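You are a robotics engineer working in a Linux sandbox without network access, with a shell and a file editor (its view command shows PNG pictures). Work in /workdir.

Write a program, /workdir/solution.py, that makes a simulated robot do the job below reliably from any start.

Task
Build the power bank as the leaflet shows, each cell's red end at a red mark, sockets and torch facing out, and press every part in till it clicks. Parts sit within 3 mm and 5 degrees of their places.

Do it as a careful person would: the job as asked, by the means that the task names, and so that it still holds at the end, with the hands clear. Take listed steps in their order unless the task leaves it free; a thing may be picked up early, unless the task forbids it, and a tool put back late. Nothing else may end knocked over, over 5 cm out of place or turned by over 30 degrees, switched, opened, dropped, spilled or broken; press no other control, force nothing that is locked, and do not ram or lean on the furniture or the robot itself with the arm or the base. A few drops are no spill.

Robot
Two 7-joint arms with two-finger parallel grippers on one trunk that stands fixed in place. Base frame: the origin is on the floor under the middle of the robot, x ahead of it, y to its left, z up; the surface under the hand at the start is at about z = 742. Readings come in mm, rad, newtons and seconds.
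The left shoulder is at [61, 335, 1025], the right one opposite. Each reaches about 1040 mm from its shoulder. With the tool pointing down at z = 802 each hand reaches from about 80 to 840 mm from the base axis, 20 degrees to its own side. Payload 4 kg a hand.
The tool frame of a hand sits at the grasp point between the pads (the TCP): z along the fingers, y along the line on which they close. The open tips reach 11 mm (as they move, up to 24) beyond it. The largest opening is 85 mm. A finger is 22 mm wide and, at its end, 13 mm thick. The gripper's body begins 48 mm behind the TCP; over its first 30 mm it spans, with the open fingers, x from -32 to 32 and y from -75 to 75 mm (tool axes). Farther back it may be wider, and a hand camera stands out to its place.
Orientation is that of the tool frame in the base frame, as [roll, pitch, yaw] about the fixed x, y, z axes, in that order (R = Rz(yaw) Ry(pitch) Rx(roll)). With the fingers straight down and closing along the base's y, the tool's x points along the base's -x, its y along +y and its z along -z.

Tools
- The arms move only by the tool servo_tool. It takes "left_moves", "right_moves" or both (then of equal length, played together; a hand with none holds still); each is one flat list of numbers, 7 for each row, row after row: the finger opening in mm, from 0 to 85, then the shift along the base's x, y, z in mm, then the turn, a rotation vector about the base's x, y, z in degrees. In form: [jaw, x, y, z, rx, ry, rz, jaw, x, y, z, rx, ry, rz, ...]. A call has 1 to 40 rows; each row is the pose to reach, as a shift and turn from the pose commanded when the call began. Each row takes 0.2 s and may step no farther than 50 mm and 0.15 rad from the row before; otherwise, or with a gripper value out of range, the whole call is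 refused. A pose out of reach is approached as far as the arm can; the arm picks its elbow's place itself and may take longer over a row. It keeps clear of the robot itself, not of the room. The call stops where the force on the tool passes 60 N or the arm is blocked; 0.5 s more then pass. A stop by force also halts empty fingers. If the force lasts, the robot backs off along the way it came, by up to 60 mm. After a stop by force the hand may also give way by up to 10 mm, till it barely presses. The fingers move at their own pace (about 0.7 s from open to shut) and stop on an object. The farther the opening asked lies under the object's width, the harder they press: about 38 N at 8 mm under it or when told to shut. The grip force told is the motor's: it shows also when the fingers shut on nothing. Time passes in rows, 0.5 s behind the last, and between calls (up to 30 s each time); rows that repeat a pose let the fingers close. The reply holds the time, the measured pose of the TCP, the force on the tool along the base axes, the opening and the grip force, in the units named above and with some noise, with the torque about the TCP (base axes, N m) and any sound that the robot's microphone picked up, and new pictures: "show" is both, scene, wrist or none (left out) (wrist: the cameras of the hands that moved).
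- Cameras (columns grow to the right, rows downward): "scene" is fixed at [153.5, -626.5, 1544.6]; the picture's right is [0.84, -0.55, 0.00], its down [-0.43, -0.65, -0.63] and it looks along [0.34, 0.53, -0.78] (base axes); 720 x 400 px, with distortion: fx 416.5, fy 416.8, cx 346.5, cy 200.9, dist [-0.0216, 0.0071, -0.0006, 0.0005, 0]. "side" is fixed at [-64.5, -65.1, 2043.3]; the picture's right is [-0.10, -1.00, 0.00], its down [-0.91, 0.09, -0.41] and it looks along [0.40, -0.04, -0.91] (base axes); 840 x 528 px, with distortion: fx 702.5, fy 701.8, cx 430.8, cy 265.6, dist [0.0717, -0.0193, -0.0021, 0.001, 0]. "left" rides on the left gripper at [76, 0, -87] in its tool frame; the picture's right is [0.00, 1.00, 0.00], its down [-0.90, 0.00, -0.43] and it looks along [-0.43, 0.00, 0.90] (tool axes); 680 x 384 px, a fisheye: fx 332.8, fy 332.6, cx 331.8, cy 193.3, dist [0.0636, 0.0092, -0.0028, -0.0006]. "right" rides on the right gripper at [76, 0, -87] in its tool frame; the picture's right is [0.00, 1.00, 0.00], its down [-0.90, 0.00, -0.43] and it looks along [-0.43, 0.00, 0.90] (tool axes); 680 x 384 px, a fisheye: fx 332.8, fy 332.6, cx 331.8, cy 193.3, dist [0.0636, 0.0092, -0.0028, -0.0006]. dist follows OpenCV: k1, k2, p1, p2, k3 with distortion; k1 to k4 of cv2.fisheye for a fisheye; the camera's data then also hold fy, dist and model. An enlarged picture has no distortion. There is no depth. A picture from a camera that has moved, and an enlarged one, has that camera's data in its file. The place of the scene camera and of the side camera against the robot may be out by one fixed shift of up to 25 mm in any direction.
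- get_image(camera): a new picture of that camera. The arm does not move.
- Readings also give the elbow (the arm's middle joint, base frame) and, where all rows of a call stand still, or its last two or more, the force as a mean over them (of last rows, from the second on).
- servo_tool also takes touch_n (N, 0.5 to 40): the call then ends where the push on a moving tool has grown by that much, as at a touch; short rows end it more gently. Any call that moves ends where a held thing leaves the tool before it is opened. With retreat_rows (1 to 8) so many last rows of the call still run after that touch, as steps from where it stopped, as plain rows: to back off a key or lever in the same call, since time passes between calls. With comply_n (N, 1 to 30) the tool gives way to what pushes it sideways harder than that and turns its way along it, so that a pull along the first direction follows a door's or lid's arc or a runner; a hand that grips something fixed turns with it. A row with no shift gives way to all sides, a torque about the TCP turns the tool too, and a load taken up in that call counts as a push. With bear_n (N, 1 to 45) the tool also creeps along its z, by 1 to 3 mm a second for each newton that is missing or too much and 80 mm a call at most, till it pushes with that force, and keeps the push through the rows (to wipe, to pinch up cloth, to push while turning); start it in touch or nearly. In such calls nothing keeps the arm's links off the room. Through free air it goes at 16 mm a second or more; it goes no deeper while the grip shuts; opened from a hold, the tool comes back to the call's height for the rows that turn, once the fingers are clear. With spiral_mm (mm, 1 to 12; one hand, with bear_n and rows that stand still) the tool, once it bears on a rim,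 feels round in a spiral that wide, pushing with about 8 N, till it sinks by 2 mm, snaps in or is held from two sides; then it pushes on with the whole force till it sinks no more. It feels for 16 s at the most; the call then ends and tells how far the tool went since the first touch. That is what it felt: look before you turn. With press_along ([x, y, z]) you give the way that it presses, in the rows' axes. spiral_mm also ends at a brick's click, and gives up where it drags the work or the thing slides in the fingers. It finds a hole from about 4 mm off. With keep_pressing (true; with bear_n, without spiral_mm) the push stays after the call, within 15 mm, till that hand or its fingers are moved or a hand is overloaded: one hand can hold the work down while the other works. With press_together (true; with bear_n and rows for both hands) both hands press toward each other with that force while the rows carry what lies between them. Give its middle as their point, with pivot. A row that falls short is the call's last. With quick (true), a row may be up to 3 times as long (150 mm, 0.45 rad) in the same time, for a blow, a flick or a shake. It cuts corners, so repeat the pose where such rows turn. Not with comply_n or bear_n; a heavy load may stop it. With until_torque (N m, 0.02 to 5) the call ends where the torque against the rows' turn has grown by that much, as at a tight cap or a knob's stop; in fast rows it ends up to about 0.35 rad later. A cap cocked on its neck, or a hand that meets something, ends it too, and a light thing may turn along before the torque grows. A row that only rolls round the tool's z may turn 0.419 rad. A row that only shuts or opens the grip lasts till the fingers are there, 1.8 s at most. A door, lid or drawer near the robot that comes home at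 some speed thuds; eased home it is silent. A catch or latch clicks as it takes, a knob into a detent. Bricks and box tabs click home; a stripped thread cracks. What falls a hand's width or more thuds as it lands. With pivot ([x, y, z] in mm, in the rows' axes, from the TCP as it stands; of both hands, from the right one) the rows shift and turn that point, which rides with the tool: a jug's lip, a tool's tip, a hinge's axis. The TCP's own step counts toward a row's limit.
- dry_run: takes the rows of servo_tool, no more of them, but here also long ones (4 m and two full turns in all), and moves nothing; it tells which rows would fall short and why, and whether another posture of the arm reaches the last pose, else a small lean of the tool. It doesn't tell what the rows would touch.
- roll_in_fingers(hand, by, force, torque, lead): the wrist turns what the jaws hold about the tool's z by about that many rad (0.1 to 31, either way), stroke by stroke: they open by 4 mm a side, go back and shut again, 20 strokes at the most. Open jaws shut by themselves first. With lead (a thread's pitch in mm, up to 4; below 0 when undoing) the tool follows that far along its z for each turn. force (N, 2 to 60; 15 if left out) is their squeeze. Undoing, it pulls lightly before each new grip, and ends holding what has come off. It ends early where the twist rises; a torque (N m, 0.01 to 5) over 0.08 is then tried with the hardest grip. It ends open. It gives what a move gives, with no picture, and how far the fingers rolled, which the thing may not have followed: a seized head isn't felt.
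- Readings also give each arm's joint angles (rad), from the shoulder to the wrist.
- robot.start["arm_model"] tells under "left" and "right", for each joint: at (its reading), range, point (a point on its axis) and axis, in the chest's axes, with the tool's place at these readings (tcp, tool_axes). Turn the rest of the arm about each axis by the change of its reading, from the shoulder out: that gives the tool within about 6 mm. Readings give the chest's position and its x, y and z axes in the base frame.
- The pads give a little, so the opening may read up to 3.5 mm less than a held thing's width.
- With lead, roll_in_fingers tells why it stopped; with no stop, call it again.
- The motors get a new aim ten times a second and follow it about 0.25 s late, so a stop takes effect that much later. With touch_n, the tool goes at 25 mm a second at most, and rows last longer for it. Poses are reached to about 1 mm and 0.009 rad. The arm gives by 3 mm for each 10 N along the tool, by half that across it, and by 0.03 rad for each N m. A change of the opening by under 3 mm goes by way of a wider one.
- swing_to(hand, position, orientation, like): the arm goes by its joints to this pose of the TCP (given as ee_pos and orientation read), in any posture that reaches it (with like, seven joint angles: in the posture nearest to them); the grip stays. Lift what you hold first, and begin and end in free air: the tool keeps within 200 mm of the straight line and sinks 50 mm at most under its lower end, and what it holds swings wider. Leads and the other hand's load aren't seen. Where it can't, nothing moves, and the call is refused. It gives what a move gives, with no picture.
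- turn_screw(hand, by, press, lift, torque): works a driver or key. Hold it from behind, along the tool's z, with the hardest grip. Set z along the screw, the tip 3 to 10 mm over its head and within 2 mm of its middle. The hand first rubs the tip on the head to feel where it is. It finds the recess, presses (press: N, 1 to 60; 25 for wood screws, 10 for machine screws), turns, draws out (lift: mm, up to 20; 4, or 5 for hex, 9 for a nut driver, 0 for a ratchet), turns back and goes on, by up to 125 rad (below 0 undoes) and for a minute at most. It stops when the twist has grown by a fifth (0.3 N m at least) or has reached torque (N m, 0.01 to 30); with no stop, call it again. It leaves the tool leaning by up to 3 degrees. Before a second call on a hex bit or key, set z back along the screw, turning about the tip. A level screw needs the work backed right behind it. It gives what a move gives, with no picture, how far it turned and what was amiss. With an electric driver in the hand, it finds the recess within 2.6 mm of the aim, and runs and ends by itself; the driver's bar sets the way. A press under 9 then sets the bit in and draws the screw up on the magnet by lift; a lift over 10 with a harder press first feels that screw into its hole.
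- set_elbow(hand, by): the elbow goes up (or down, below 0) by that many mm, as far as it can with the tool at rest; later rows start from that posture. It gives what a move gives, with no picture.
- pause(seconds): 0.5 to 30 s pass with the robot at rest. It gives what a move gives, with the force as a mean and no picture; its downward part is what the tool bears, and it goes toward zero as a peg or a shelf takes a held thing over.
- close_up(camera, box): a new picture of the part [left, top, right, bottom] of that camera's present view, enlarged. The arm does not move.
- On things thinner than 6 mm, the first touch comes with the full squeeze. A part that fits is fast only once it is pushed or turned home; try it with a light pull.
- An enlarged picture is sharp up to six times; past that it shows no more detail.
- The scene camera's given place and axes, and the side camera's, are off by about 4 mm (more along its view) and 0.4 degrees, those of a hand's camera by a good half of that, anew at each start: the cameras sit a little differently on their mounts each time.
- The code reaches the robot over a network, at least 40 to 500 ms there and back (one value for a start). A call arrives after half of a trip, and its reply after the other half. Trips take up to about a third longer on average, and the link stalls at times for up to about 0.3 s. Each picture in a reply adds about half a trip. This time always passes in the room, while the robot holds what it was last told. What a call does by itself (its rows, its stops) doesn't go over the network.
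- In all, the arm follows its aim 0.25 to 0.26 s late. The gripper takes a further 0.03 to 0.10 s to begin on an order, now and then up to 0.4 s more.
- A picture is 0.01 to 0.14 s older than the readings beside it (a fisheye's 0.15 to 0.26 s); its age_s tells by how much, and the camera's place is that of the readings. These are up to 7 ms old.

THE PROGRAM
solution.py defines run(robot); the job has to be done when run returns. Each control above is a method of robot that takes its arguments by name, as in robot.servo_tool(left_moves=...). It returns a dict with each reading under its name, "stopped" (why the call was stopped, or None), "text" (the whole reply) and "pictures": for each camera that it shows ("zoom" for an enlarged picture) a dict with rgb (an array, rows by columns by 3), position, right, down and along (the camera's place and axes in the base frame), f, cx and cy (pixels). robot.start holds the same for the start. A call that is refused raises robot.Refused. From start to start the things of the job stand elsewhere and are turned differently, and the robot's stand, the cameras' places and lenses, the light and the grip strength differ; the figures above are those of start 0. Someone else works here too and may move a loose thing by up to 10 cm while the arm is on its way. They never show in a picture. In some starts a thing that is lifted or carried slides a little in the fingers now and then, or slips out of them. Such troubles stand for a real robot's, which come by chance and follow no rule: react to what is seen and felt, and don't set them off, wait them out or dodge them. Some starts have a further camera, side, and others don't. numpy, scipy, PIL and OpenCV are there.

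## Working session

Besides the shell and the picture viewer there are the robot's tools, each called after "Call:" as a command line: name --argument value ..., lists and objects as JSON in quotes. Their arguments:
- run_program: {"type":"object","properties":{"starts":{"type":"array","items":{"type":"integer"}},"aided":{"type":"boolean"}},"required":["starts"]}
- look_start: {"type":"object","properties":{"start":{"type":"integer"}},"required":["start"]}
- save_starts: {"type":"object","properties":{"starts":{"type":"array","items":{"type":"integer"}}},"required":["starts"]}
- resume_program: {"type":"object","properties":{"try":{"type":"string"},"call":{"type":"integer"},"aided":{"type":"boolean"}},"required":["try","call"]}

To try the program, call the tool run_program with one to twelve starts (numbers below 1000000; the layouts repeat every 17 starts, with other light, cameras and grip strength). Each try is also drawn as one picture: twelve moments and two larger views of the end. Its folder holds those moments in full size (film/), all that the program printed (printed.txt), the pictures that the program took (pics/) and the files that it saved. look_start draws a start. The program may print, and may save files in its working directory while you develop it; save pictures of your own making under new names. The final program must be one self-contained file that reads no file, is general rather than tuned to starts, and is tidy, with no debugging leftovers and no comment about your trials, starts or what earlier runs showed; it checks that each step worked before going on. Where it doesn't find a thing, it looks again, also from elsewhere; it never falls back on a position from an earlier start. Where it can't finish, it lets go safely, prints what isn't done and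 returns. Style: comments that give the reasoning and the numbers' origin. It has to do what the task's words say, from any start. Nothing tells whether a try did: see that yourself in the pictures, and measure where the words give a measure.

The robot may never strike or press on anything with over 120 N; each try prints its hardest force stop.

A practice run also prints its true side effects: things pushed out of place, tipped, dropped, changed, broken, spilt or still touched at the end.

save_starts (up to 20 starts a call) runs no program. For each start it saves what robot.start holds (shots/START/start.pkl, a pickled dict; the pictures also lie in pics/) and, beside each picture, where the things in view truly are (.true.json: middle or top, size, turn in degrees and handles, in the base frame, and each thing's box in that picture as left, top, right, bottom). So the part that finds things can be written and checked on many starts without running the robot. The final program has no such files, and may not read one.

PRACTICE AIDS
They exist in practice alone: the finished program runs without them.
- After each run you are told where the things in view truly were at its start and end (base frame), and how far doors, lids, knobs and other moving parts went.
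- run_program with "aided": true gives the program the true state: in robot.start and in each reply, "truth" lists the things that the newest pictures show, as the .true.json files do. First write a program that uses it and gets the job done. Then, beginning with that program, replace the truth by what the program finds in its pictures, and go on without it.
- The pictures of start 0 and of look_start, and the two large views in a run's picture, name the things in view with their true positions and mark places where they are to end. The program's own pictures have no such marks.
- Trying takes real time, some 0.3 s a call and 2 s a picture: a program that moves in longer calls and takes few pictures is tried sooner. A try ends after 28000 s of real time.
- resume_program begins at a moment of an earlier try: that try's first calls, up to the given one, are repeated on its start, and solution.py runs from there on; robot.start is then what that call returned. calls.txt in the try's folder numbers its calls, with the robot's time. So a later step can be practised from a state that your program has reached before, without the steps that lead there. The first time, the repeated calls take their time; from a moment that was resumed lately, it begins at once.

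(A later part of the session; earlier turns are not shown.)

```bash
cd /workdir; grep -n "TROUBLE\|SHUFFLED\|PUT\|HEARD\|=====" runs/035_start265/trace.txt | cut -c1-150 | tail -62; n=$(grep -n "===== button" runs/035_start265/trace.txt | head -1 | cut -d: -f1); sed -n "$((n-16)),$((n+95))p" runs/035_start265/trace.txt | cut -c1-190
```

```text
401:[480 904] ===== cell (-35.5, 11, 2.7) try 0 fast 1 1
432:[510 959]    HEARD snap
436:[515 965] ===== cell (35.5, -11, 2.7) try 0 fast 2 2
472:[547 1027]    HEARD snap
476:[551 1031] ===== cell (35.5, 11, 2.7) try 0 fast 3 3
510:[588 1104]    HEARD snap
514:[592 1109] ===== grey deck (0, 0, 12) try 0 fast 4 4
540:[619 1174]    HEARD snap
546:[624 1179] ===== cell (-35.5, -11, 24.8) try 0 fast 5 5
563:[641 1221] ===== cell (-35.5, -11, 24.8) try 1 fast 5 5
595:[674 1295]    HEARD snap
599:[679 1300] ===== cell (-35.5, 11, 24.8) try 0 fast 6 6
616:[696 1347] ===== cell (-35.5, 11, 24.8) try 1 fast 6 6
634:[712 1387] ===== cell (-35.5, 11, 24.8) try 2 fast 6 6
665:[744 1456]    HEARD snap
669:[748 1461] ===== cell (35.5, -11, 24.8) try 0 fast 7 7
704:[781 1532]    HEARD snap
708:[786 1537] ===== cell (35.5, 11, 24.8) try 0 fast 8 8
738:[818 1611]    HEARD snap
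742:[823 1616] ===== white deck (0, 0, 34) try 0 fast 9 9
768:[854 1682]    HEARD snap
774:[860 1689] ===== board (0, 0, 48) try 0 fast 10 10
800:[887 1750]    HEARD snap
806:[893 1757] ===== socket block (-59, 0, 48) try 0 fast 11 11
838:[923 1813]    HEARD snap
842:[927 1817] ===== torch (60, 0, 48) try 0 fast 12 12
876:[963 1876]    HEARD snap
880:[968 1881] ===== display (18, 0, 53) try 0 fast 13 13
893:[978 1903] TROUBLE in pick the fingers met something beside the display
897:[986 1912] ===== display (18, 0, 53) try 1 fast 13 13
909:[996 1933] TROUBLE in pick the fingers met something beside the display
913:[1004 1942] ===== display (18, 0, 53) try 2 fast 13 13
925:[1014 1962] TROUBLE in pick the fingers met something beside the display
929:[1022 1972] ===== display (18, 0, 53) try 3 fast 13 13
962:[1054 2034]    HEARD snap
966:[1058 2039] ===== top shell (0, 0, 48) try 0 fast 14 14
983:[1074 2074] ===== top shell (0, 0, 48) try 1 fast 14 14
1009:[1099 2121]    HEARD snap
1015:[1105 2128] ===== button (-30, 0, 64) try 0 fast 15 15
1070:[1190 2291] TROUBLE in secure the button has not clicked in
1087:[1200 2301] ===== button (-30, 0, 64) try 1 fast 15 15
1127:[1263 2398] TROUBLE in secure the button has not clicked in
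1131:[1270 2405] ===== button (-30, 0, 64) try 2 fast 15 15
1173:[1335 2512] TROUBLE in secure the button has not clicked in
1189:[1345 2522] ===== button (-30, 0, 64) try 3 fast 15 15
1205:[1355 2540] TROUBLE in pick the fingers met something beside the button
1209:[1363 2549] ===== button (-30, 0, 64) try 4 fast 15 15
1218:[1366 2553] TROUBLE in pick the button is not where it was
1246:[1377 2564] ===== button (-30, 0, 64) try 5 fast 15 15
1259:[1386 2575] TROUBLE in pick the button is not where it was
1265:[1396 2586] ===== button (-30, 0, 64) try 6 fast 15 15
1274:[1399 2589] TROUBLE in pick the button is not where it was
1302:[1410 2600] ===== button (-30, 0, 64) try 7 fast 15 15
1319:[1421 2617] TROUBLE in pick the fingers met something beside the button
1323:[1430 2627] ===== button (-30, 0, 64) try 8 fast 15 15
1342:[1439 2642] TROUBLE in pick the button is not where it was
1348:[1448 2652] ===== button (-30, 0, 64) try 9 fast 15 15
1400:[1505 2763] TROUBLE in secure the button has not clicked in
1416:[1515 2773] ===== button (-30, 0, 64) try 10 fast 15 15
1425:[1518 2782] TROUBLE in pick the button is not where it was
1469:[1543 2813] ===== button (-30, 0, 64) try 11 fast 15 15
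1490:[1554 2837] TROUBLE in pick the fingers met something beside the button
[1091 2105]    fit stack m0.66 e0.75 [ 417.68 -274.72  739.81] y68.5 t0.0 d [-0.01 -0.84 -1.39] [-0.02  0.01  0.06] pic [1091]
[1093 2107]    fit top shell m0.87 e0.87 [ 350.19 -193.81  777.43] y68.5 t0.4 d [ 0.14 -0.29 -0.47] [ 0.01 -0.23  0.03] pic [1093]
[1093 2107]   seated [ 413.84 -283.67  815.24] y-111.5 t0.2 load [-9.84 -0.29 26.  ] y180.0 t0.2
[1093 2107] place
[1093 2107]    to [ 413.84 -283.67  837.24] y-111.5 t0.2 risk [0.5 0.6 0.7 0.8 0.9 1.  1.  1.  1.  1. ]
[1095 2114]    tidy 1 [ 30.  27.  30. 121. -22.  37. -97.] [  18.   25.   14.  121.  -10.   35. -109.] [ 230. -237. 1398.]
[1096 2115]    feel 5 free tool-goal [-0.94  0.77 -0.34] z 823.9 F [-0.1  0.2  0.5]
[1097 2116]    settle 0.7 n 1 [-0.04  0.17 -0.44] [ 0.05 -0.03 -0.01]
[1098 2118]    feel 3 free tool-goal [0.06 0.07 0.36] z 820.6 F [ 0.9 -0.2 -0.2]
[1098 2118]    settle 0.5 n 0 [0.06 0.07 0.36] [ 0.02 -0.09 -0.01]
[1099 2121]    HEARD snap
[1099 2121]    feel 9 touch tool-goal [-0.44  0.07  6.26] z 813.0 F [-0.6 -0.3  0.4]
[1099 2121] let_go
[1100 2122]    grip 58 58.4 F [ 0.4 -1.1  0.2]
[1101 2124] secure
[1105 2128]    fit stack m0.71 e0.72 [ 416.93 -274.58  739.9 ] y68.5 t0.0 d [-0.14  0.74 -1.3 ] [-0.    0.   -0.01] pic [1105]
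[1105 2128] ===== button (-30, 0, 64) try 0 fast 15 15
[1105 2128] pick
[1105 2128]   plan right [0. 0. 0. 6. 0. 0. 0. 0.] [242.81 -21.05 741.4 ] y-0.0 t0.0 ov 0.0 tool [  0.  -0. 301.]
[1108 2145]    tidy 1 [ 14.  39. -58. 112.  43.  53.  85.] [ 38.  27. -21. 113.  14.  42. 113.] [ 316. -272. 1353.]
[1110 2146]    fit button m0.83 e1.00 [243.98 -20.6  741.95] y-0.0 t0.1 d [1.17 0.45 0.55] [-0.    0.13 -0.  ] pic [1110]
[1110 2146]   plan right [0. 0. 0. 6. 0. 0. 0. 0.] [243.98 -20.6  741.95] y0.0 t0.1 ov 0.0 tool [  0.   0. 301.]
[1112 2150]    feel 5 free tool-goal [ 0.21 -0.   -0.45] z 796.1 F [ 0.  -0.3 -0.3]
[1112 2150]    settle 1.2 n 0 [ 0.21 -0.   -0.45] [-0.04 -0.28  0.09]
[1115 2152]    fit button m0.97 e1.00 [242.91 -20.66 743.19] y0.0 t0.1 d [-1.08 -0.06  1.24] [-0.    0.04  0.  ] pic [1115]
[1115 2152]    fit button m0.96 e1.00 [243.81 -20.64 742.32] y-0.0 t0.2 d [ 0.9   0.02 -0.86] [ 0.01  0.06 -0.  ] pic [1115, 1110]
[1115 2152]    settle 1 n 0 [ 0.49  0.05 -0.72] [-0.05 -0.38  0.09]
[1116 2155]    feel 4 free tool-goal [ 0.39  0.04 -0.12] z 768.8 F [ 0.3 -0.2  0.1]
[1117 2157]    grip 0 13.9 F [ 0.  -0.1  1.5]
[1118 2158] carry
[1118 2158]    to [290.   -40.   805.01] y118.5 t0.2 risk [0.9 0.6 0.5 0.4 0.2 0.2 0.1 0.1 0.  0. ]
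[1119 2163]    to [ 361.81 -209.94  804.98] y-111.5 t0.0 risk [0. 0. 0. 0. 0. 0. 0. 0. 0. 0.]
[1122 2177]    tidy 1 [ 63.  39.  60. 129. -54.  43. -76.] [  41.   28.   26.  129.  -28.   28. -104.] [ 188.  -94. 1352.]
[1125 2179]    fit stack m0.85 e0.85 [ 417.98 -274.17  738.61] y68.6 t0.0 d [ 0.77 -0.82 -2.59] [-0.04  0.01  0.03] pic [1125]
[1127 2181]    fit button m0.97 e1.00 [ 361.18 -211.53  778.79] y-111.4 t1.0 d [1.39 0.09 1.28] [-0.    0.68  0.  ] pic [1127]
[1127 2181]   seated [ 407.76 -299.95  830.67] y-111.4 t0.7 load [ 1.96 -0.09 25.5 ] y0.0 t0.7
[1127 2181] place
[1127 2181]    to [ 407.76 -299.95  852.67] y-111.4 t0.7 risk [0.  0.  0.  0.1 0.3 0.7 1.  1.  1.  1. ]
[1130 2187]    fit stack m0.89 e0.95 [ 416.85 -274.82  740.41] y68.6 t0.0 d [-1.02  0.81 -0.79] [-0.   -0.02  0.07] pic [1130]
[1132 2189]    fit button m0.75 e0.78 [ 407.5  -303.06  827.8 ] y-111.4 t0.7 d [0.57 0.09 0.78] [-0.    0.42  0.  ] pic [1132]
[1132 2189]   seated [ 406.86 -299.88  829.87] y-111.4 t1.1 load [ 2.54 -0.18 24.72] y0.0 t1.1
[1133 2190]    feel 5 free tool-goal [ 0.44  0.78 -0.87] z 838.0 F [ 0.1  0.5 -1.3]
[1134 2192]    settle 0.7 n 1 [ 0.34  0.28 -0.07] [-0.06 -0.19 -0.02]
[1135 2194]    feel 2 touch tool-goal [0.14 0.18 3.43] z 835.3 F [0.3 0.3 1.1]
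[1165 2230]    settle 0.35 n 30 [ 1.24 -0.22  2.23] [ 0.23 -0.24 -0.02]
[1165 2230] let_go
[1166 2232]    grip 21 21.4 F [ 0.1  0.5 -0.1]
[1167 2233]    go right [-1.43 -0.96 -6.46] [ 30.  25.  33. 121. -20.  40. -96.] F [-0.1 -0.1 -0.3]
[1167 2233] secure
[1167 2233] press_home
[1168 2235]    go right [-1.73 -0.14 -6.3 ] [ 29.  25.  32. 123. -21.  38. -94.] F [0.2 0.1 0.1]
[1172 2240]    settle 1 n 4 [-0.63  0.16 -1.6 ] [-0.23  0.05 -0.02]
[1173 2245]    feel 11 touch tool-goal [ 1.27 -0.14 13.  ] z 840.8 F [0.6 0.3 2.5]
[1174 2248]    feel 16 touch tool-goal [-0.53 -0.34 11.2 ] z 836.5 F [-0.7  0.5  4.4]
[1175 2252]    feel 22 touch tool-goal [ 0.67 -0.94 14.1 ] z 836.4 F [-0.8  0.9  5.7]
[1176 2253]   left -0.8999999999999773
[1176 2253] press_home
[1177 2256]    go right [-2.93 -1.04 -1.8 ] [ 29.  24.  33. 123. -21.  38. -94.] F [0.4 0.5 0.1]
[1179 2258]    settle 1 n 2 [-0.53 -0.04 -0.9 ] [-0.3   0.02  0.26]
[1180 2264]    feel 11 touch tool-goal [ 0.47 -0.14  8.9 ] z 836.7 F [-0.5  0.5  2.7]
[1181 2267]    feel 16 touch tool-goal [ 0.17 -0.14 11.3 ] z 836.6 F [ 1.2 -0.2  4.5]
[1182 2270]    feel 22 touch tool-goal [ 0.47 -0.34 14.2 ] z 836.5 F [ 1.  -0.4  5.6]
[1183 2272]    go right [-1.7  0.1 -2.5] [ 29.  25.  33. 122. -21.  39. -94.] F [-0.9  0.  -1.1]
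[1183 2272]   left -0.7999999999999545
[1183 2272] press_home
[1185 2275]    tidy 1 [ 30.  25.  33. 122. -21.  39. -94.] [  20.   23.   20.  122.  -12.   37. -103.] [ 219. -246. 1405.]
[1186 2276]    settle 1 n 1 [-0.93 -0.04 -0.9 ] [-0.46  0.4  -0.03]
[1187 2282]    feel 11 touch tool-goal [-0.23 -0.24  8.8 ] z 836.6 F [-0.3  0.5  2.6]
[1188 2286]    feel 16 touch tool-goal [ 1.07  0.66 11.  ] z 836.3 F [ 0.1 -0.4  4.5]
[1189 2290]    feel 22 touch tool-goal [ 2.17  0.66 13.9 ] z 836.2 F [-0.3 -1.1  5.8]
[1190 2291]   left -1.099999999999909
[1190 2291] TROUBLE in secure the button has not clicked in
[1190 2291] recover
[1193 2296]    go right [ 0.3 -1.  -2.9] [  23.   14.   23.  115.   -7.   52. -107.] F [-0.3 -0.2  0.9]
[1196 2298]    fit stack m0.83 e0.88 [ 417.09 -273.96  740.25] y68.5 t0.0 d [ 0.9   0.09 -0.95] [ 0.01 -0.   -0.16] pic [1196]
[1200 2301]    fit button m0.64 e0.70 [ 416.53 -285.99  801.37] y10.0 t0.0 d [0.87 1.88 0.17] [-0.01  0.02 -0.  ] pic [1200]
[1200 2301]    fit button m0.65 e0.70 [ 416.53 -285.99  801.37] y-170.0 t0.0 d [-0.87 -1.88  0.17] [ 0.01 -0.02 -0.  ] pic [1200]
[1200 2301]    fit button m0.93 e1.00 [ 414.94 -289.85  809.23] y10.0 t2.2 d [-1.36 -1.64  8.03] [-1.89  1.16 -0.  ] pic [1200]
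[1200 2301]    fit button m0.92 e1.00 [ 414.91 -289.75  808.42] y10.5 t6.9 d [-1.07 -1.54  6.83] [ -5.33 -13.51  -0.12] pic [1200]
[1200 2301]    fit button m0.93 e1.00 [ 415.05 -289.72  809.18] y10.6 t0.5 d [-1.18 -1.53  8.36] [-0.13 17.51  0.67] pic [1200]
[1200 2301]    fit button m0.93 e1.00 [ 414.99 -289.64  809.33] y9.3 t2.2 d [-1.28 -1.33  8.57] [-15.96  -0.85  -0.59] pic [1200]
[1200 2301]    fit button m0.89 e1.00 [ 415.   -289.85  808.2 ] y9.1 t9.5 d [-1.31 -1.26  6.55] [9.56 4.31 0.08] pic [1200]
[1200 2301]    fit button m0.92 e1.00 [ 414.94 -289.85  809.23] y-170.0 t2.2 d [1.36 1.64 8.03] [ 1.89 -1.16 -0.  ] pic [1200]
[1200 2301]    fit button m0.93 e1.00 [ 415.04 -289.72  809.18] y-169.4 t0.5 d [1.18 1.53 8.37] [  0.13 -17.51   0.67] pic [1200]
[1200 2301]    fit button m0.92 e1.00 [ 414.91 -289.75  808.42] y-169.5 t6.9 d [1.07 1.54 6.83] [ 5.32 13.51 -0.12] pic [1200]
[1200 2301]    fit button m0.93 e1.00 [ 415.   -289.84  808.19] y-170.9 t9.5 d [1.31 1.25 6.53] [-9.55 -4.32  0.08] pic [1200]
[1200 2301]    fit button m0.92 e1.00 [ 414.99 -289.64  809.34] y-170.7 t2.2 d [1.28 1.33 8.58] [15.97  0.86 -0.59] pic [1200]
[1200 2301]   scan - ['button'] + [('button', '[ 415.05 -289.72  809.18] y0.0 t0.5')]
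[1200 2301] ===== button (-30, 0, 64) try 1 fast 15 15
[1200 2301] pick
[1200 2301]   plan right [  0. 120.   0.   6.   0.   0.   0.   0.] [ 415.05 -289.72  809.18] y0.0 t0.5 ov 0.0 tool [ -0.  -1. 113.]
[1203 2306]    fit button m0.89 e1.00 [ 416.3  -287.87  809.35] y0.0 t0.5 d [1.26 1.85 0.16] [0.03 0.04 0.  ] pic [1203]
[1203 2306]   plan right [  0. 120.   0.   6.   0.   0.   0.   0.] [ 416.3  -287.87  809.35] y0.0 t0.5 ov 0.0 tool [ -0.  -0. 113.]
[1205 2311]    feel 5 free tool-goal [-0.14 -0.24 -1.55] z 862.4 F [-0.6  0.5 -0.4]
[1205 2311]    settle 1.2 n 0 [-0.14 -0.24 -1.55] [-0.44  0.06 -0.22]
[1208 2313]    fit button m0.77 e0.82 [ 417.32 -289.39  808.91] y0.0 t0.5 d [ 1.02 -1.51 -0.46] [0.01 0.01 0.  ] pic [1208]
[1208 2313]    fit button m0.89 e1.00 [ 416.08 -287.45  804.87] y-0.1 t2.3 d [-1.28  1.94 -4.02] [-2.11 -0.12 -0.06] pic [1208, 1203]
[1209 2314]    settle 1 n 1 [ 0.09 -0.25 -1.22] [-0.19  0.18 -0.14]
[1210 2317]    feel 4 touch tool-goal [0.3  0.03 0.35] z 831.8 F [-0.9  0.1  0.9]
[1211 2319]    grip 0 14.1 F [-0.3 -0.9  1.5]
[1212 2320] carry
[1212 2320]    to [ 333.46 -289.35  805.55] y-51.5 t0.0 risk [1.  1.  1.  1.  0.8 0.5 0.2 0.  0.  0. ]
[1215 2326]    fit stack m0.90 e0.91 [ 417.65 -273.14  739.13] y68.4 t0.0 d [ 0.97 -0.22 -2.07] [ 0.01  0.01 -0.04] pic [1215]
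[1217 2328]    fit button m0.42 e0.67 [ 333.41 -289.89  778.67] y-51.6 t0.2 d [0.6  0.17 0.22] [-0.    0.23 -0.  ] pic [1217]
[1217 2328]   seated [ 406.26 -300.85  832.33] y-51.6 t0.2 load [ 0.27 -0.17 27.13] y0.0 t0.2
[1217 2328] place
[1217 2328]    to [ 406.26 -300.85  854.33] y-51.6 t0.2 risk [0.  0.  0.  0.1 0.5 0.8 1.  1.  1.  1. ]
[1220 2334]    fit stack m0.85 e0.89 [ 417.84 -273.37  740.7 ] y68.5 t0.1 d [-0.15 -0.26 -0.5 ] [0.06 0.02 0.09] pic [1220]
[1222 2335]    fit button m0.21 e0.32 [ 406.51 -301.11  826.95] y-51.6 t0.3 d [ 0.13 -0.01  0.07] [ 0.    0.09 -0.  ] pic [1222]
[1222 2335]    fit button m0.13 e0.41 [ 403.31 -297.23  826.92] y-51.6 t0.5 d [ 0.1  -0.11  0.09] [ 0.   -0.24  0.  ] pic [1222]
[1222 2335]    fit button m0.22 e0.36 [ 406.95 -301.74  828.11] y-51.6 t0.7 d [-4.1  -0.05  1.21] [ 0.   -0.42 -0.  ] pic [1222]
[1222 2335]    fit button m0.23 e0.34 [ 405.31 -299.27  823.27] y-51.6 t0.5 d [-2.09  0.18  0.41] [-0.  -0.2 -0. ] pic [1222]
```

```bash
cd /workdir; grep -n "level\|mount\|SHUFFLED\|PUT" runs/035_start265/trace.txt | cut -c1-150; sed -n 880,935p runs/035_start265/trace.txt | cut -c1-190
```

```text
7:[16 61] level 741.3
10:[22 76] mount right [ 75.81  -0.1  -79.46] [327.89  -2.08 741.3 ] y-94.4 t0.0
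12:[26 82] mount right [ 74.48  -1.15 -79.38] [327.6   -0.43 741.3 ] y-94.3 t0.0
14:[30 89] mount right [ 74.36   2.06 -78.98] [325.68  -0.42 741.3 ] y-94.7 t0.1
16:[33 94] mount right [ 74.08   1.54 -79.  ] [326.11   0.41 741.3 ] y-94.2 t0.2
18:[36 99] mount right [ 73.41   1.14 -79.13] [325.85   0.11 741.3 ] y-94.2 t0.2
21:[40 107] mount right [ 73.78   0.93 -78.75] [325.87   0.28 741.3 ] y-94.4 t0.2
23:[43 112] mount right [ 73.62   1.09 -78.81] [325.88   0.28 741.3 ] y-94.4 t0.3
77:[100 187] mount left [ 76.2    0.76 -87.27] [326.01  -0.76 741.3 ] y-94.7 t0.3
80:[104 193] mount left [ 75.7    1.29 -87.17] [325.32   0.46 741.31] y-94.7 t0.2
82:[108 200] mount left [ 75.99  -0.09 -87.32] [325.15  -0.28 741.3 ] y-94.4 t0.3
84:[111 205] mount left [ 76.25   1.43 -87.02] [325.7    0.22 741.3 ] y-94.4 t0.2
87:[116 214] mount left [ 76.38   1.36 -87.03] [325.75   0.17 741.3 ] y-94.3 t0.1
89:[119 220] mount left [ 76.36   1.2  -86.86] [325.83   0.19 741.31] y-94.4 t0.0
91:[122 225] mount left [ 76.41   0.82 -86.9 ] [325.81   0.25 741.31] y-94.3 t0.1
114:[154 273] PUT bottom shell [ 408.85 -271.1   741.3 ] y67.7 t0.0 gap 20
132:[173 320] PUT grey deck [370.79 -97.03 741.3 ] y-7.4 t0.0 gap 19
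168:[207 382] PUT button [268.89 -17.75 741.3 ] y62.3 t0.0 gap 17
190:[232 427] PUT socket block [516.46 -57.91 741.3 ] y-1.7 t0.0 gap 21
207:[249 469] PUT board [391.12  94.34 741.3 ] y166.5 t0.0 gap 15
224:[267 522] PUT display [ 465.66 -162.26  741.3 ] y-41.6 t0.0 gap 16
242:[286 568] PUT cell [ 318.5  -421.93  741.3 ] y34.1 t0.0 gap 71
259:[304 615] PUT cell [432.88  45.29 741.3 ] y-172.9 t0.0 gap 16
264:[309 635] SHUFFLED
279:[330 670] level 741.1999999999999
281:[333 675] mount right [ 75.8   -0.11 -78.45] [ 409.49 -272.01  741.2 ] y67.6 t0.0
283:[336 679] mount right [ 73.36  -0.   -78.69] [ 409.54 -269.84  741.2 ] y67.6 t0.0
285:[339 685] mount right [ 73.11   0.12 -78.8 ] [ 409.44 -269.84  741.2 ] y67.5 t0.0
287:[342 690] mount right [ 72.91   0.27 -78.66] [ 409.32 -269.73  741.2 ] y67.5 t0.0
289:[346 697] mount right [ 73.19   0.45 -78.7 ] [ 409.39 -269.73  741.2 ] y67.5 t0.1
292:[351 706] mount right [ 73.13   0.47 -78.79] [ 409.4  -269.81  741.2 ] y67.6 t0.1
294:[354 710] mount right [ 73.09   0.06 -78.75] [ 409.33 -269.81  741.2 ] y67.6 t0.1
329:[398 773] mount left [ 76.2    0.77 -86.96] [ 409.96 -270.51  741.2 ] y67.4 t0.1
331:[401 778] mount left [ 76.32   2.01 -86.98] [ 408.51 -269.06  741.2 ] y67.4 t0.1
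333:[405 785] mount left [ 74.8    2.07 -87.46] [ 408.67 -269.05  741.2 ] y67.0 t0.1
335:[409 791] mount left [ 74.86   1.92 -87.23] [ 409.3  -269.84  741.2 ] y67.5 t0.2
337:[413 798] mount left [ 75.07   2.04 -87.33] [ 409.38 -270.    741.22] y67.6 t0.2
339:[416 804] mount left [ 75.39   2.04 -87.29] [ 409.4  -270.05  741.23] y67.6 t0.2
341:[419 809] mount left [ 75.55   2.04 -87.29] [ 409.42 -270.06  741.24] y67.6 t0.2
[968 1881] ===== display (18, 0, 53) try 0 fast 13 13
[968 1881] pick
[968 1881]   plan right [ 2.7  0.   0.   3.  -5.   0.   0.   0. ] [ 465.75 -162.45  739.4 ] y-41.6 t0.1 ov 0.0 tool [ -3.  -4. 292.]
[970 1892]    tidy 1 [-15.  44. -52.  98.  40.  58.  83.] [  5.  34. -18.  99.  13.  48. 107.] [ 339. -411. 1329.]
[972 1893]    fit display m1.00 e1.00 [ 465.98 -162.7   739.7 ] y-41.7 t0.2 d [ 0.33 -0.04  0.3 ] [ 0.01 -0.26 -0.09] pic [972]
[972 1893]    fit top shell m0.01 e0.49 [ 498.69 -260.03  741.57] y-102.2 t0.6 d [-1.88 -0.09 -0.01] [ 0.   -0.02 -0.24] pic [972]
[972 1893]   plan right [1.2 0.  0.  3.  0.  0.  0.  0. ] [ 465.98 -162.7   739.7 ] y-41.7 t0.2 ov 0.5 tool [ -0.  -0. 295.]
[974 1898]    feel 5 free tool-goal [-0.25 -0.48 -0.51] z 794.2 F [0.7 1.2 1.1]
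[974 1898]    settle 1.2 n 0 [-0.25 -0.48 -0.51] [0.14 0.24 0.05]
[977 1900]    fit display m0.98 e0.98 [ 465.77 -162.8   740.33] y-41.7 t0.0 d [-0.09 -0.22  0.63] [0.02 0.17 0.01] pic [977]
[977 1900]    fit display m0.97 e0.98 [ 465.85 -162.74  740.27] y-41.7 t0.0 d [ 0.02  0.1  -0.06] [-0.04 -0.05 -0.01] pic [977, 972]
[977 1900]    settle 1 n 0 [-0.12 -0.28 -0.68] [ 0.08  0.14 -0.07]
[978 1903]    feel 4 touch tool-goal [-0.44 -0.07 11.72] z 779.0 F [-0.6  0.8  2.1]
[978 1903] TROUBLE in pick the fingers met something beside the display
[978 1903] recover
[984 1910]    fit stack m0.68 e0.76 [ 417.32 -272.49  740.51] y68.3 t0.0 d [-0.01  0.52 -0.69] [-0.04  0.01  0.06] pic [984]
[986 1912]   scan - [] + []
[986 1912] ===== display (18, 0, 53) try 1 fast 13 13
[986 1912] pick
[986 1912]   plan right [  2.3 180.   -6.    6.    0.    0.    0.    0. ] [ 465.85 -162.74  740.27] y-41.7 t0.0 ov 0.4 tool [ -0.  -0. 115.]
[990 1923]    fit display m1.00 e1.00 [ 465.86 -162.38  740.19] y-41.7 t0.1 d [-0.23  0.28 -0.08] [ 0.01 -0.09  0.04] pic [990]
[990 1923]    fit top shell m0.03 e0.84 [ 499.86 -261.22  741.59] y-101.8 t0.7 d [-0.96  1.31 -0.01] [ 0.   -0.09  0.19] pic [990]
[990 1923]   plan right [  2.3 180.   -6.    6.    0.    0.    0.    0. ] [ 465.86 -162.38  740.19] y-41.7 t0.1 ov 0.1 tool [ -0.  -0. 115.]
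[992 1928]    feel 5 free tool-goal [ 0.18 -0.16 -0.29] z 794.9 F [-0.9 -0.2 -0.6]
[992 1928]    settle 1.2 n 0 [ 0.18 -0.16 -0.29] [0.06 0.12 0.21]
[995 1930]    fit display m0.93 e0.93 [ 465.49 -162.22  740.47] y-41.6 t0.3 d [-0.39 -0.13  0.28] [ 0.02 -0.13  0.07] pic [995]
[995 1930]    fit display m1.00 e1.00 [ 465.84 -162.46  740.93] y-41.7 t0.5 d [0.42 0.05 0.45] [-0.1  -0.26 -0.05] pic [995, 990]
[995 1930]    settle 1 n 0 [ 0.53 -0.29 -0.78] [0.38 0.35 0.19]
[996 1933]    feel 4 touch tool-goal [0.97 0.01 9.02] z 776.9 F [-0.2  1.   2.2]
[996 1933] TROUBLE in pick the fingers met something beside the display
[996 1933] recover
[1002 1940]    fit stack m0.70 e0.76 [ 417.86 -272.74  740.38] y68.2 t0.0 d [-0.03 -0.59 -0.82] [ 0.04 -0.   -0.06] pic [1002]
[1004 1942]   scan - [] + []
[1004 1942] ===== display (18, 0, 53) try 2 fast 13 13
[1004 1942] pick
[1004 1942]   plan right [1.2 0.  0.  3.  0.  0.  0.  0. ] [ 465.84 -162.46  740.93] y-41.7 t0.5 ov 0.0 tool [ -0.  -0. 295.]
[1008 1953]    fit display m1.00 e1.00 [ 465.56 -162.77  740.18] y-41.6 t0.5 d [-0.01 -0.42 -0.75] [ 0.   -0.01  0.03] pic [1008]
[1008 1953]    fit top shell m0.02 e0.65 [ 498.52 -259.91  741.56] y-102.1 t0.6 d [-1.97 -0.28 -0.01] [ 0.01 -0.02 -0.11] pic [1008]
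[1008 1953]   plan right [1.2 0.  0.  3.  0.  0.  0.  0. ] [ 465.56 -162.77  740.18] y-41.6 t0.5 ov 0.0 tool [ -0.  -0. 295.]
[1010 1957]    feel 5 free tool-goal [-1.33  0.28 -0.59] z 794.6 F [-0.5  0.3  0.3]
[1011 1959]    settle 1.2 n 1 [-0.33 -0.52 -0.29] [ 0.06  0.27 -0.04]
[1013 1960]    fit display m1.00 e1.00 [ 465.93 -163.11  740.31] y-41.7 t0.2 d [ 0.5  -0.    0.13] [ 0.02  0.35 -0.02] pic [1013]
[1013 1960]    fit display m0.97 e0.97 [ 465.53 -162.74  740.92] y-41.7 t0.1 d [-0.54  0.01  0.61] [0.03 0.12 0.  ] pic [1013, 1008]
[1013 1960]    settle 1 n 0 [-0.5  -0.22 -0.92] [-0.28 -0.05 -0.02]
[1014 1962]    feel 4 touch tool-goal [-1.02  0.61  9.28] z 777.2 F [0.2 1.3 0.4]
[1014 1962] TROUBLE in pick the fingers met something beside the display
[1014 1962] recover
[1020 1970]    fit stack m0.69 e0.76 [ 417.1  -274.16  740.47] y68.5 t0.0 d [-1.6   0.18 -0.73] [-0.04  0.01  0.24] pic [1020]
[1022 1972]   scan - [] + []
[1022 1972] ===== display (18, 0, 53) try 3 fast 13 13
[1022 1972] pick
[1022 1972]   plan right [  2.3 180.   -6.    6.    0.    0.    0.    0. ] [ 465.53 -162.74  740.92] y-41.7 t0.1 ov 0.0 tool [ -0.  -0. 115.]
[1026 1982]    fit display m1.00 e1.00 [ 465.62 -162.43  740.44] y-41.7 t0.2 d [-0.14  0.29 -0.47] [-0.01 -0.09 -0.03] pic [1026]
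[1026 1982]    fit top shell m0.03 e0.84 [ 499.71 -261.25  741.59] y-101.7 t0.7 d [-0.91  1.16 -0.01] [ 0.01 -0.09  0.27] pic [1026]
[1026 1982]   plan right [  2.3 180.   -6.    6.    0.    0.    0.    0. ] [ 465.62 -162.43  740.44] y-41.7 t0.2 ov 0.0 tool [ -0.  -0. 115.]
[1028 1987]    feel 5 free tool-goal [ 0.52 -0.86  0.67] z 796.1 F [-0.5  0.7 -0.2]
```

```bash
cd /workdir; cat dev/show.py; python3 dev/show.py 035_start265 1127 1130 1132 1196 1220 1222
```

```text
"""show.py run call [call...] : overlays of the fits that used these pictures"""
import sys;sys.path[:0]=['/workdir/dev']
from lib import *
@functools.cache
def picfile(run,call):
    log=pickle.load(open(run+'/log.pkl','rb'))[0];k=sum(n in('get_image','close_up') for n,_,_ in log[:call])
    return sorted([f for f in glob.glob(f'{run}/pics/*.png') if '/000_' not in f],key=lambda f:int(os.path.basename(f).split('_')[0]))[k-1]
def getfit(run,f,i=0):
    d,place,hid,gain=f['pics'][i];d=dict(d);d['rgb']=cv2.imread(picfile(run,d['call']))[...,::-1].copy()
    hid=[(SHAPES[f['name']] if f['name'] in SHAPES and len(s)==len(SHAPES[f['name']]) and s[0][0]!='hand' else s,T) for s,T in hid]
    return Picture(d,place,hid,gain)
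def fits(run): return pickle.load(open(run+'/log.pkl','rb'))[1]
if __name__=='__main__':
    ims=[]
    for a in sys.argv[1:]:
        if not a[0].isdigit() or '_' in a: run=glob.glob('/workdir/runs/'+a)[0];F=fits(run);continue
        c,_,j=a.partition('.');c=int(c);fs=[f for f in F if f['pics'][0][0]['call']==c]
        if not fs: ims.append(cv2.imread(picfile(run,c))[...,::-1]);continue
        f=fs[int(j)] if j else max(fs,key=lambda f:f['m']);p=getfit(run,f);s=SHAPES.get(f['name'],f['solids'])
        im=overlay(p,[(s,f['T']),*f['around']]);cv2.putText(im,f"{a} {f['name']} {f['m']:.2f}",(5,22),0,.7,(255,255,255),2);ims.append(im)
    mont(ims,min(len(ims),3 if len(ims)>4 else 2),size=680 if len(ims)<=2 else 520 if len(ims)<=4 else 450)
```

View /workdir/tmp/a.png

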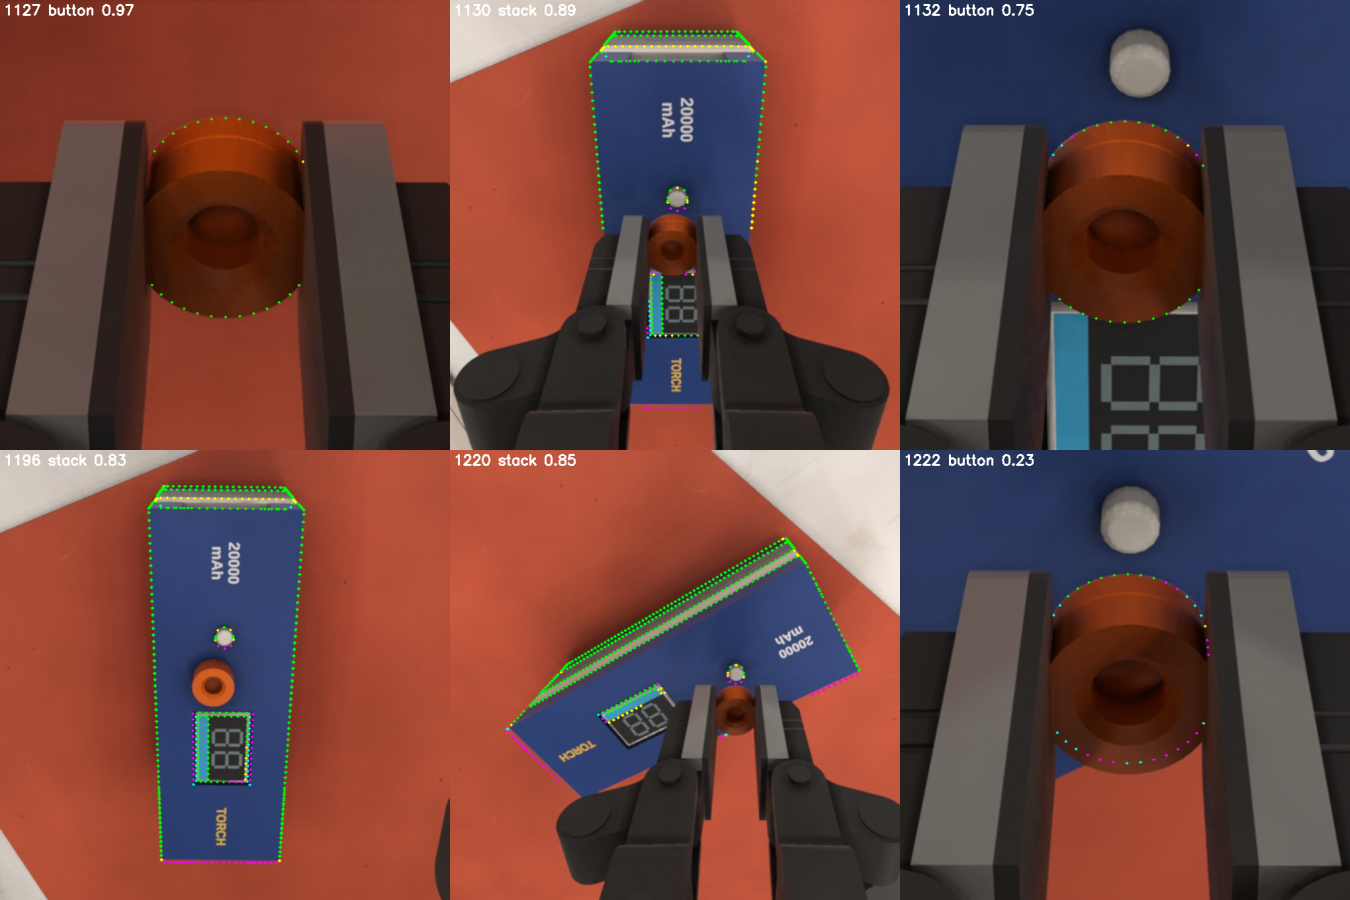

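```bash
cd /workdir; grep -n "button" runs/035_start265/trace.txt | cut -c1-170 | head -24; sed -n 150,172p runs/035_start265/trace.txt | cut -c1-170
```

```text
54:[72 149]    fit button m0.99 e1.00 [247.84 -26.32 741.52] y30.0 t0.0 d [-0.24 -0.09  0.22] [-0.02  0.01  0.  ] pic [72]
55:[72 149]    fit button m0.99 e1.00 [247.84 -26.32 741.52] y-150.0 t0.0 d [0.24 0.09 0.22] [ 0.02 -0.01  0.  ] pic [72]
56:[72 149]   scan - [] + [('grey deck', '[407.41   2.31 741.43] y-88.9 t0.1'), ('white deck', '[537.77  48.5  739.39] y-90.4 t0.6'), ('cell', '[379.37 171.46 742.71] y-8
109:[144 250] stock 566.0 [('grey deck', 407, 2, 741), ('white deck', 538, 49, 739), ('cell', 379, 171, 743), ('cell', 240, 18, 739), ('cell', 430, 169, 745), ('cell', 30
159:[199 369]    fit button m0.99 e1.00 [246.5  -24.86 742.07] y-0.0 t0.1 d [-1.35  1.46  0.56] [0.02 0.07 0.  ] pic [199]
163:[204 376]    fit button m1.00 e1.00 [245.42 -24.98 742.7 ] y-0.0 t0.1 d [-1.08 -0.12  0.62] [ 0.01  0.01 -0.  ] pic [204]
164:[204 376]    fit button m1.00 e1.00 [246.48 -24.92 741.59] y-0.0 t0.1 d [ 1.06  0.07 -1.1 ] [ 0.05  0.05 -0.  ] pic [204, 199]
168:[207 382] PUT button [268.89 -17.75 741.3 ] y62.3 t0.0 gap 17
175:[218 394]    fit button m0.88 e1.00 [243.79 -20.28 741.71] y50.0 t0.1 d [ 1.3  -1.24  0.41] [ 0.09  0.05 -0.  ] pic [218]
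176:[218 394]    fit button m0.84 e1.00 [243.79 -20.28 741.71] y-130.0 t0.1 d [-1.3   1.24  0.41] [-0.09 -0.05 -0.  ] pic [218]
177:[218 394]   scan - [] + [('button', '[243.79 -20.28 741.71] y0.0 t0.1')]
233:[277 554]    fit button m0.89 e1.00 [243.76 -20.21 742.31] y0.0 t0.2 d [-0.03  0.07  0.6 ] [0.09 0.06 0.  ] pic [277]
313:[374 737]    fit button m0.72 e0.76 [242.81 -21.05 741.4 ] y-140.0 t0.0 d [-0.03 -1.88  0.2 ] [0.01 0.02 0.  ] pic [374]
314:[374 737]    fit button m0.69 e0.76 [242.81 -21.05 741.4 ] y40.0 t0.0 d [0.03 1.88 0.2 ] [-0.01 -0.02  0.  ] pic [374]
315:[374 737]   scan - [] + [('grey deck', '[370.09 -97.5  741.07] y-7.7 t0.2'), ('white deck', '[537.15  48.33 739.04] y-90.4 t0.4'), ('board', '[390.2   94.77 739.57] y
361:[443 836] stock 566.0 [('grey deck', 370, -98, 741), ('white deck', 537, 48, 739), ('board', 390, 95, 740), ('cell', 431, 46, 739), ('cell', 379, 170, 744), ('socket 
1015:[1105 2128] ===== button (-30, 0, 64) try 0 fast 15 15
1019:[1110 2146]    fit button m0.83 e1.00 [243.98 -20.6  741.95] y-0.0 t0.1 d [1.17 0.45 0.55] [-0.    0.13 -0.  ] pic [1110]
1023:[1115 2152]    fit button m0.97 e1.00 [242.91 -20.66 743.19] y0.0 t0.1 d [-1.08 -0.06  1.24] [-0.    0.04  0.  ] pic [1115]
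1024:[1115 2152]    fit button m0.96 e1.00 [243.81 -20.64 742.32] y-0.0 t0.2 d [ 0.9   0.02 -0.86] [ 0.01  0.06 -0.  ] pic [1115, 1110]
1033:[1127 2181]    fit button m0.97 e1.00 [ 361.18 -211.53  778.79] y-111.4 t1.0 d [1.39 0.09 1.28] [-0.    0.68  0.  ] pic [1127]
1038:[1132 2189]    fit button m0.75 e0.78 [ 407.5  -303.06  827.8 ] y-111.4 t0.7 d [0.57 0.09 0.78] [-0.    0.42  0.  ] pic [1132]
1070:[1190 2291] TROUBLE in secure the button has not clicked in
1074:[1200 2301]    fit button m0.64 e0.70 [ 416.53 -285.99  801.37] y10.0 t0.0 d [0.87 1.88 0.17] [-0.01  0.02 -0.  ] pic [1200]
[186 348] TROUBLE in pick the top shell is not where it was
[186 348] shuffle trouble the top shell is not where it was
[186 348] recover
[192 357]    fit bottom shell m0.93 e0.95 [ 409.39 -269.83  741.25] y67.5 t0.0 d [ 1.18  0.12 -0.05] [ 0.    0.01 -0.16] pic [192]
[196 362]    fit top shell m0.88 e0.90 [ 498.93 -260.12  741.26] y-101.9 t0.4 d [ 0.15  0.27 -0.04] [-0.07  0.35 -1.91] pic [196]
[196 362]    fit top shell m0.70 e0.81 [ 498.92 -260.2   741.28] y78.1 t0.4 d [-0.23 -0.27 -0.02] [ 0.06 -0.43 -1.91] pic [196]
[196 362]   scan - [] + [('top shell', '[ 498.93 -260.12  741.26] y-101.9 t0.4')]
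[196 362] pick
[196 362]   plan right [0. 0. 0. 6. 0. 0. 0. 0.] [247.84 -26.32 741.52] y-0.0 t0.0 ov 0.0 tool [ -0.   0. 302.]
[199 369]    fit button m0.99 e1.00 [246.5  -24.86 742.07] y-0.0 t0.1 d [-1.35  1.46  0.56] [0.02 0.07 0.  ] pic [199]
[199 369]   plan right [0. 0. 0. 6. 0. 0. 0. 0.] [246.5  -24.86 742.07] y-0.0 t0.1 ov 0.0 tool [ -0.   0. 302.]
[201 374]    feel 5 free tool-goal [-0.57 -0.25  0.13] z 796.8 F [-0.2 -0.2  0.3]
[201 374]    settle 1.2 n 0 [-0.57 -0.25  0.13] [-0.09  0.1   0.09]
[204 376]    fit button m1.00 e1.00 [245.42 -24.98 742.7 ] y-0.0 t0.1 d [-1.08 -0.12  0.62] [ 0.01  0.01 -0.  ] pic [204]
[204 376]    fit button m1.00 e1.00 [246.48 -24.92 741.59] y-0.0 t0.1 d [ 1.06  0.07 -1.1 ] [ 0.05  0.05 -0.  ] pic [204, 199]
[204 376]    settle 1 n 0 [-0.41 -0.03  0.81] [-0.02  0.04  0.09]
[205 379]    feel 4 free tool-goal [-0.04 -0.06  0.61] z 768.8 F [-0.1 -0.2 -0.5]
[206 380]    grip 0 15.0 F [-0.6  0.2  0.1]
[207 382] PUT button [268.89 -17.75 741.3 ] y62.3 t0.0 gap 17
[207 382]    to [268.96 -17.61 800.51] y62.3 t0.0 risk [0.8 0.7 0.7 0.6 0.6 0.6 0.5 0.5 0.4 0.5]
[208 384]    STOPPED stopped in row 9 (right hand): the held thing left the tool; the commanded pose is now the measured one
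[208 384] TROUBLE in go the part slipped out of the fingers
[208 384] shuffle trouble the part slipped out of the fingers
```

```bash
cd /workdir; python3 dev/show.py 035_start265 199 218 1110 972 977 995
```

```text
(no output)
```

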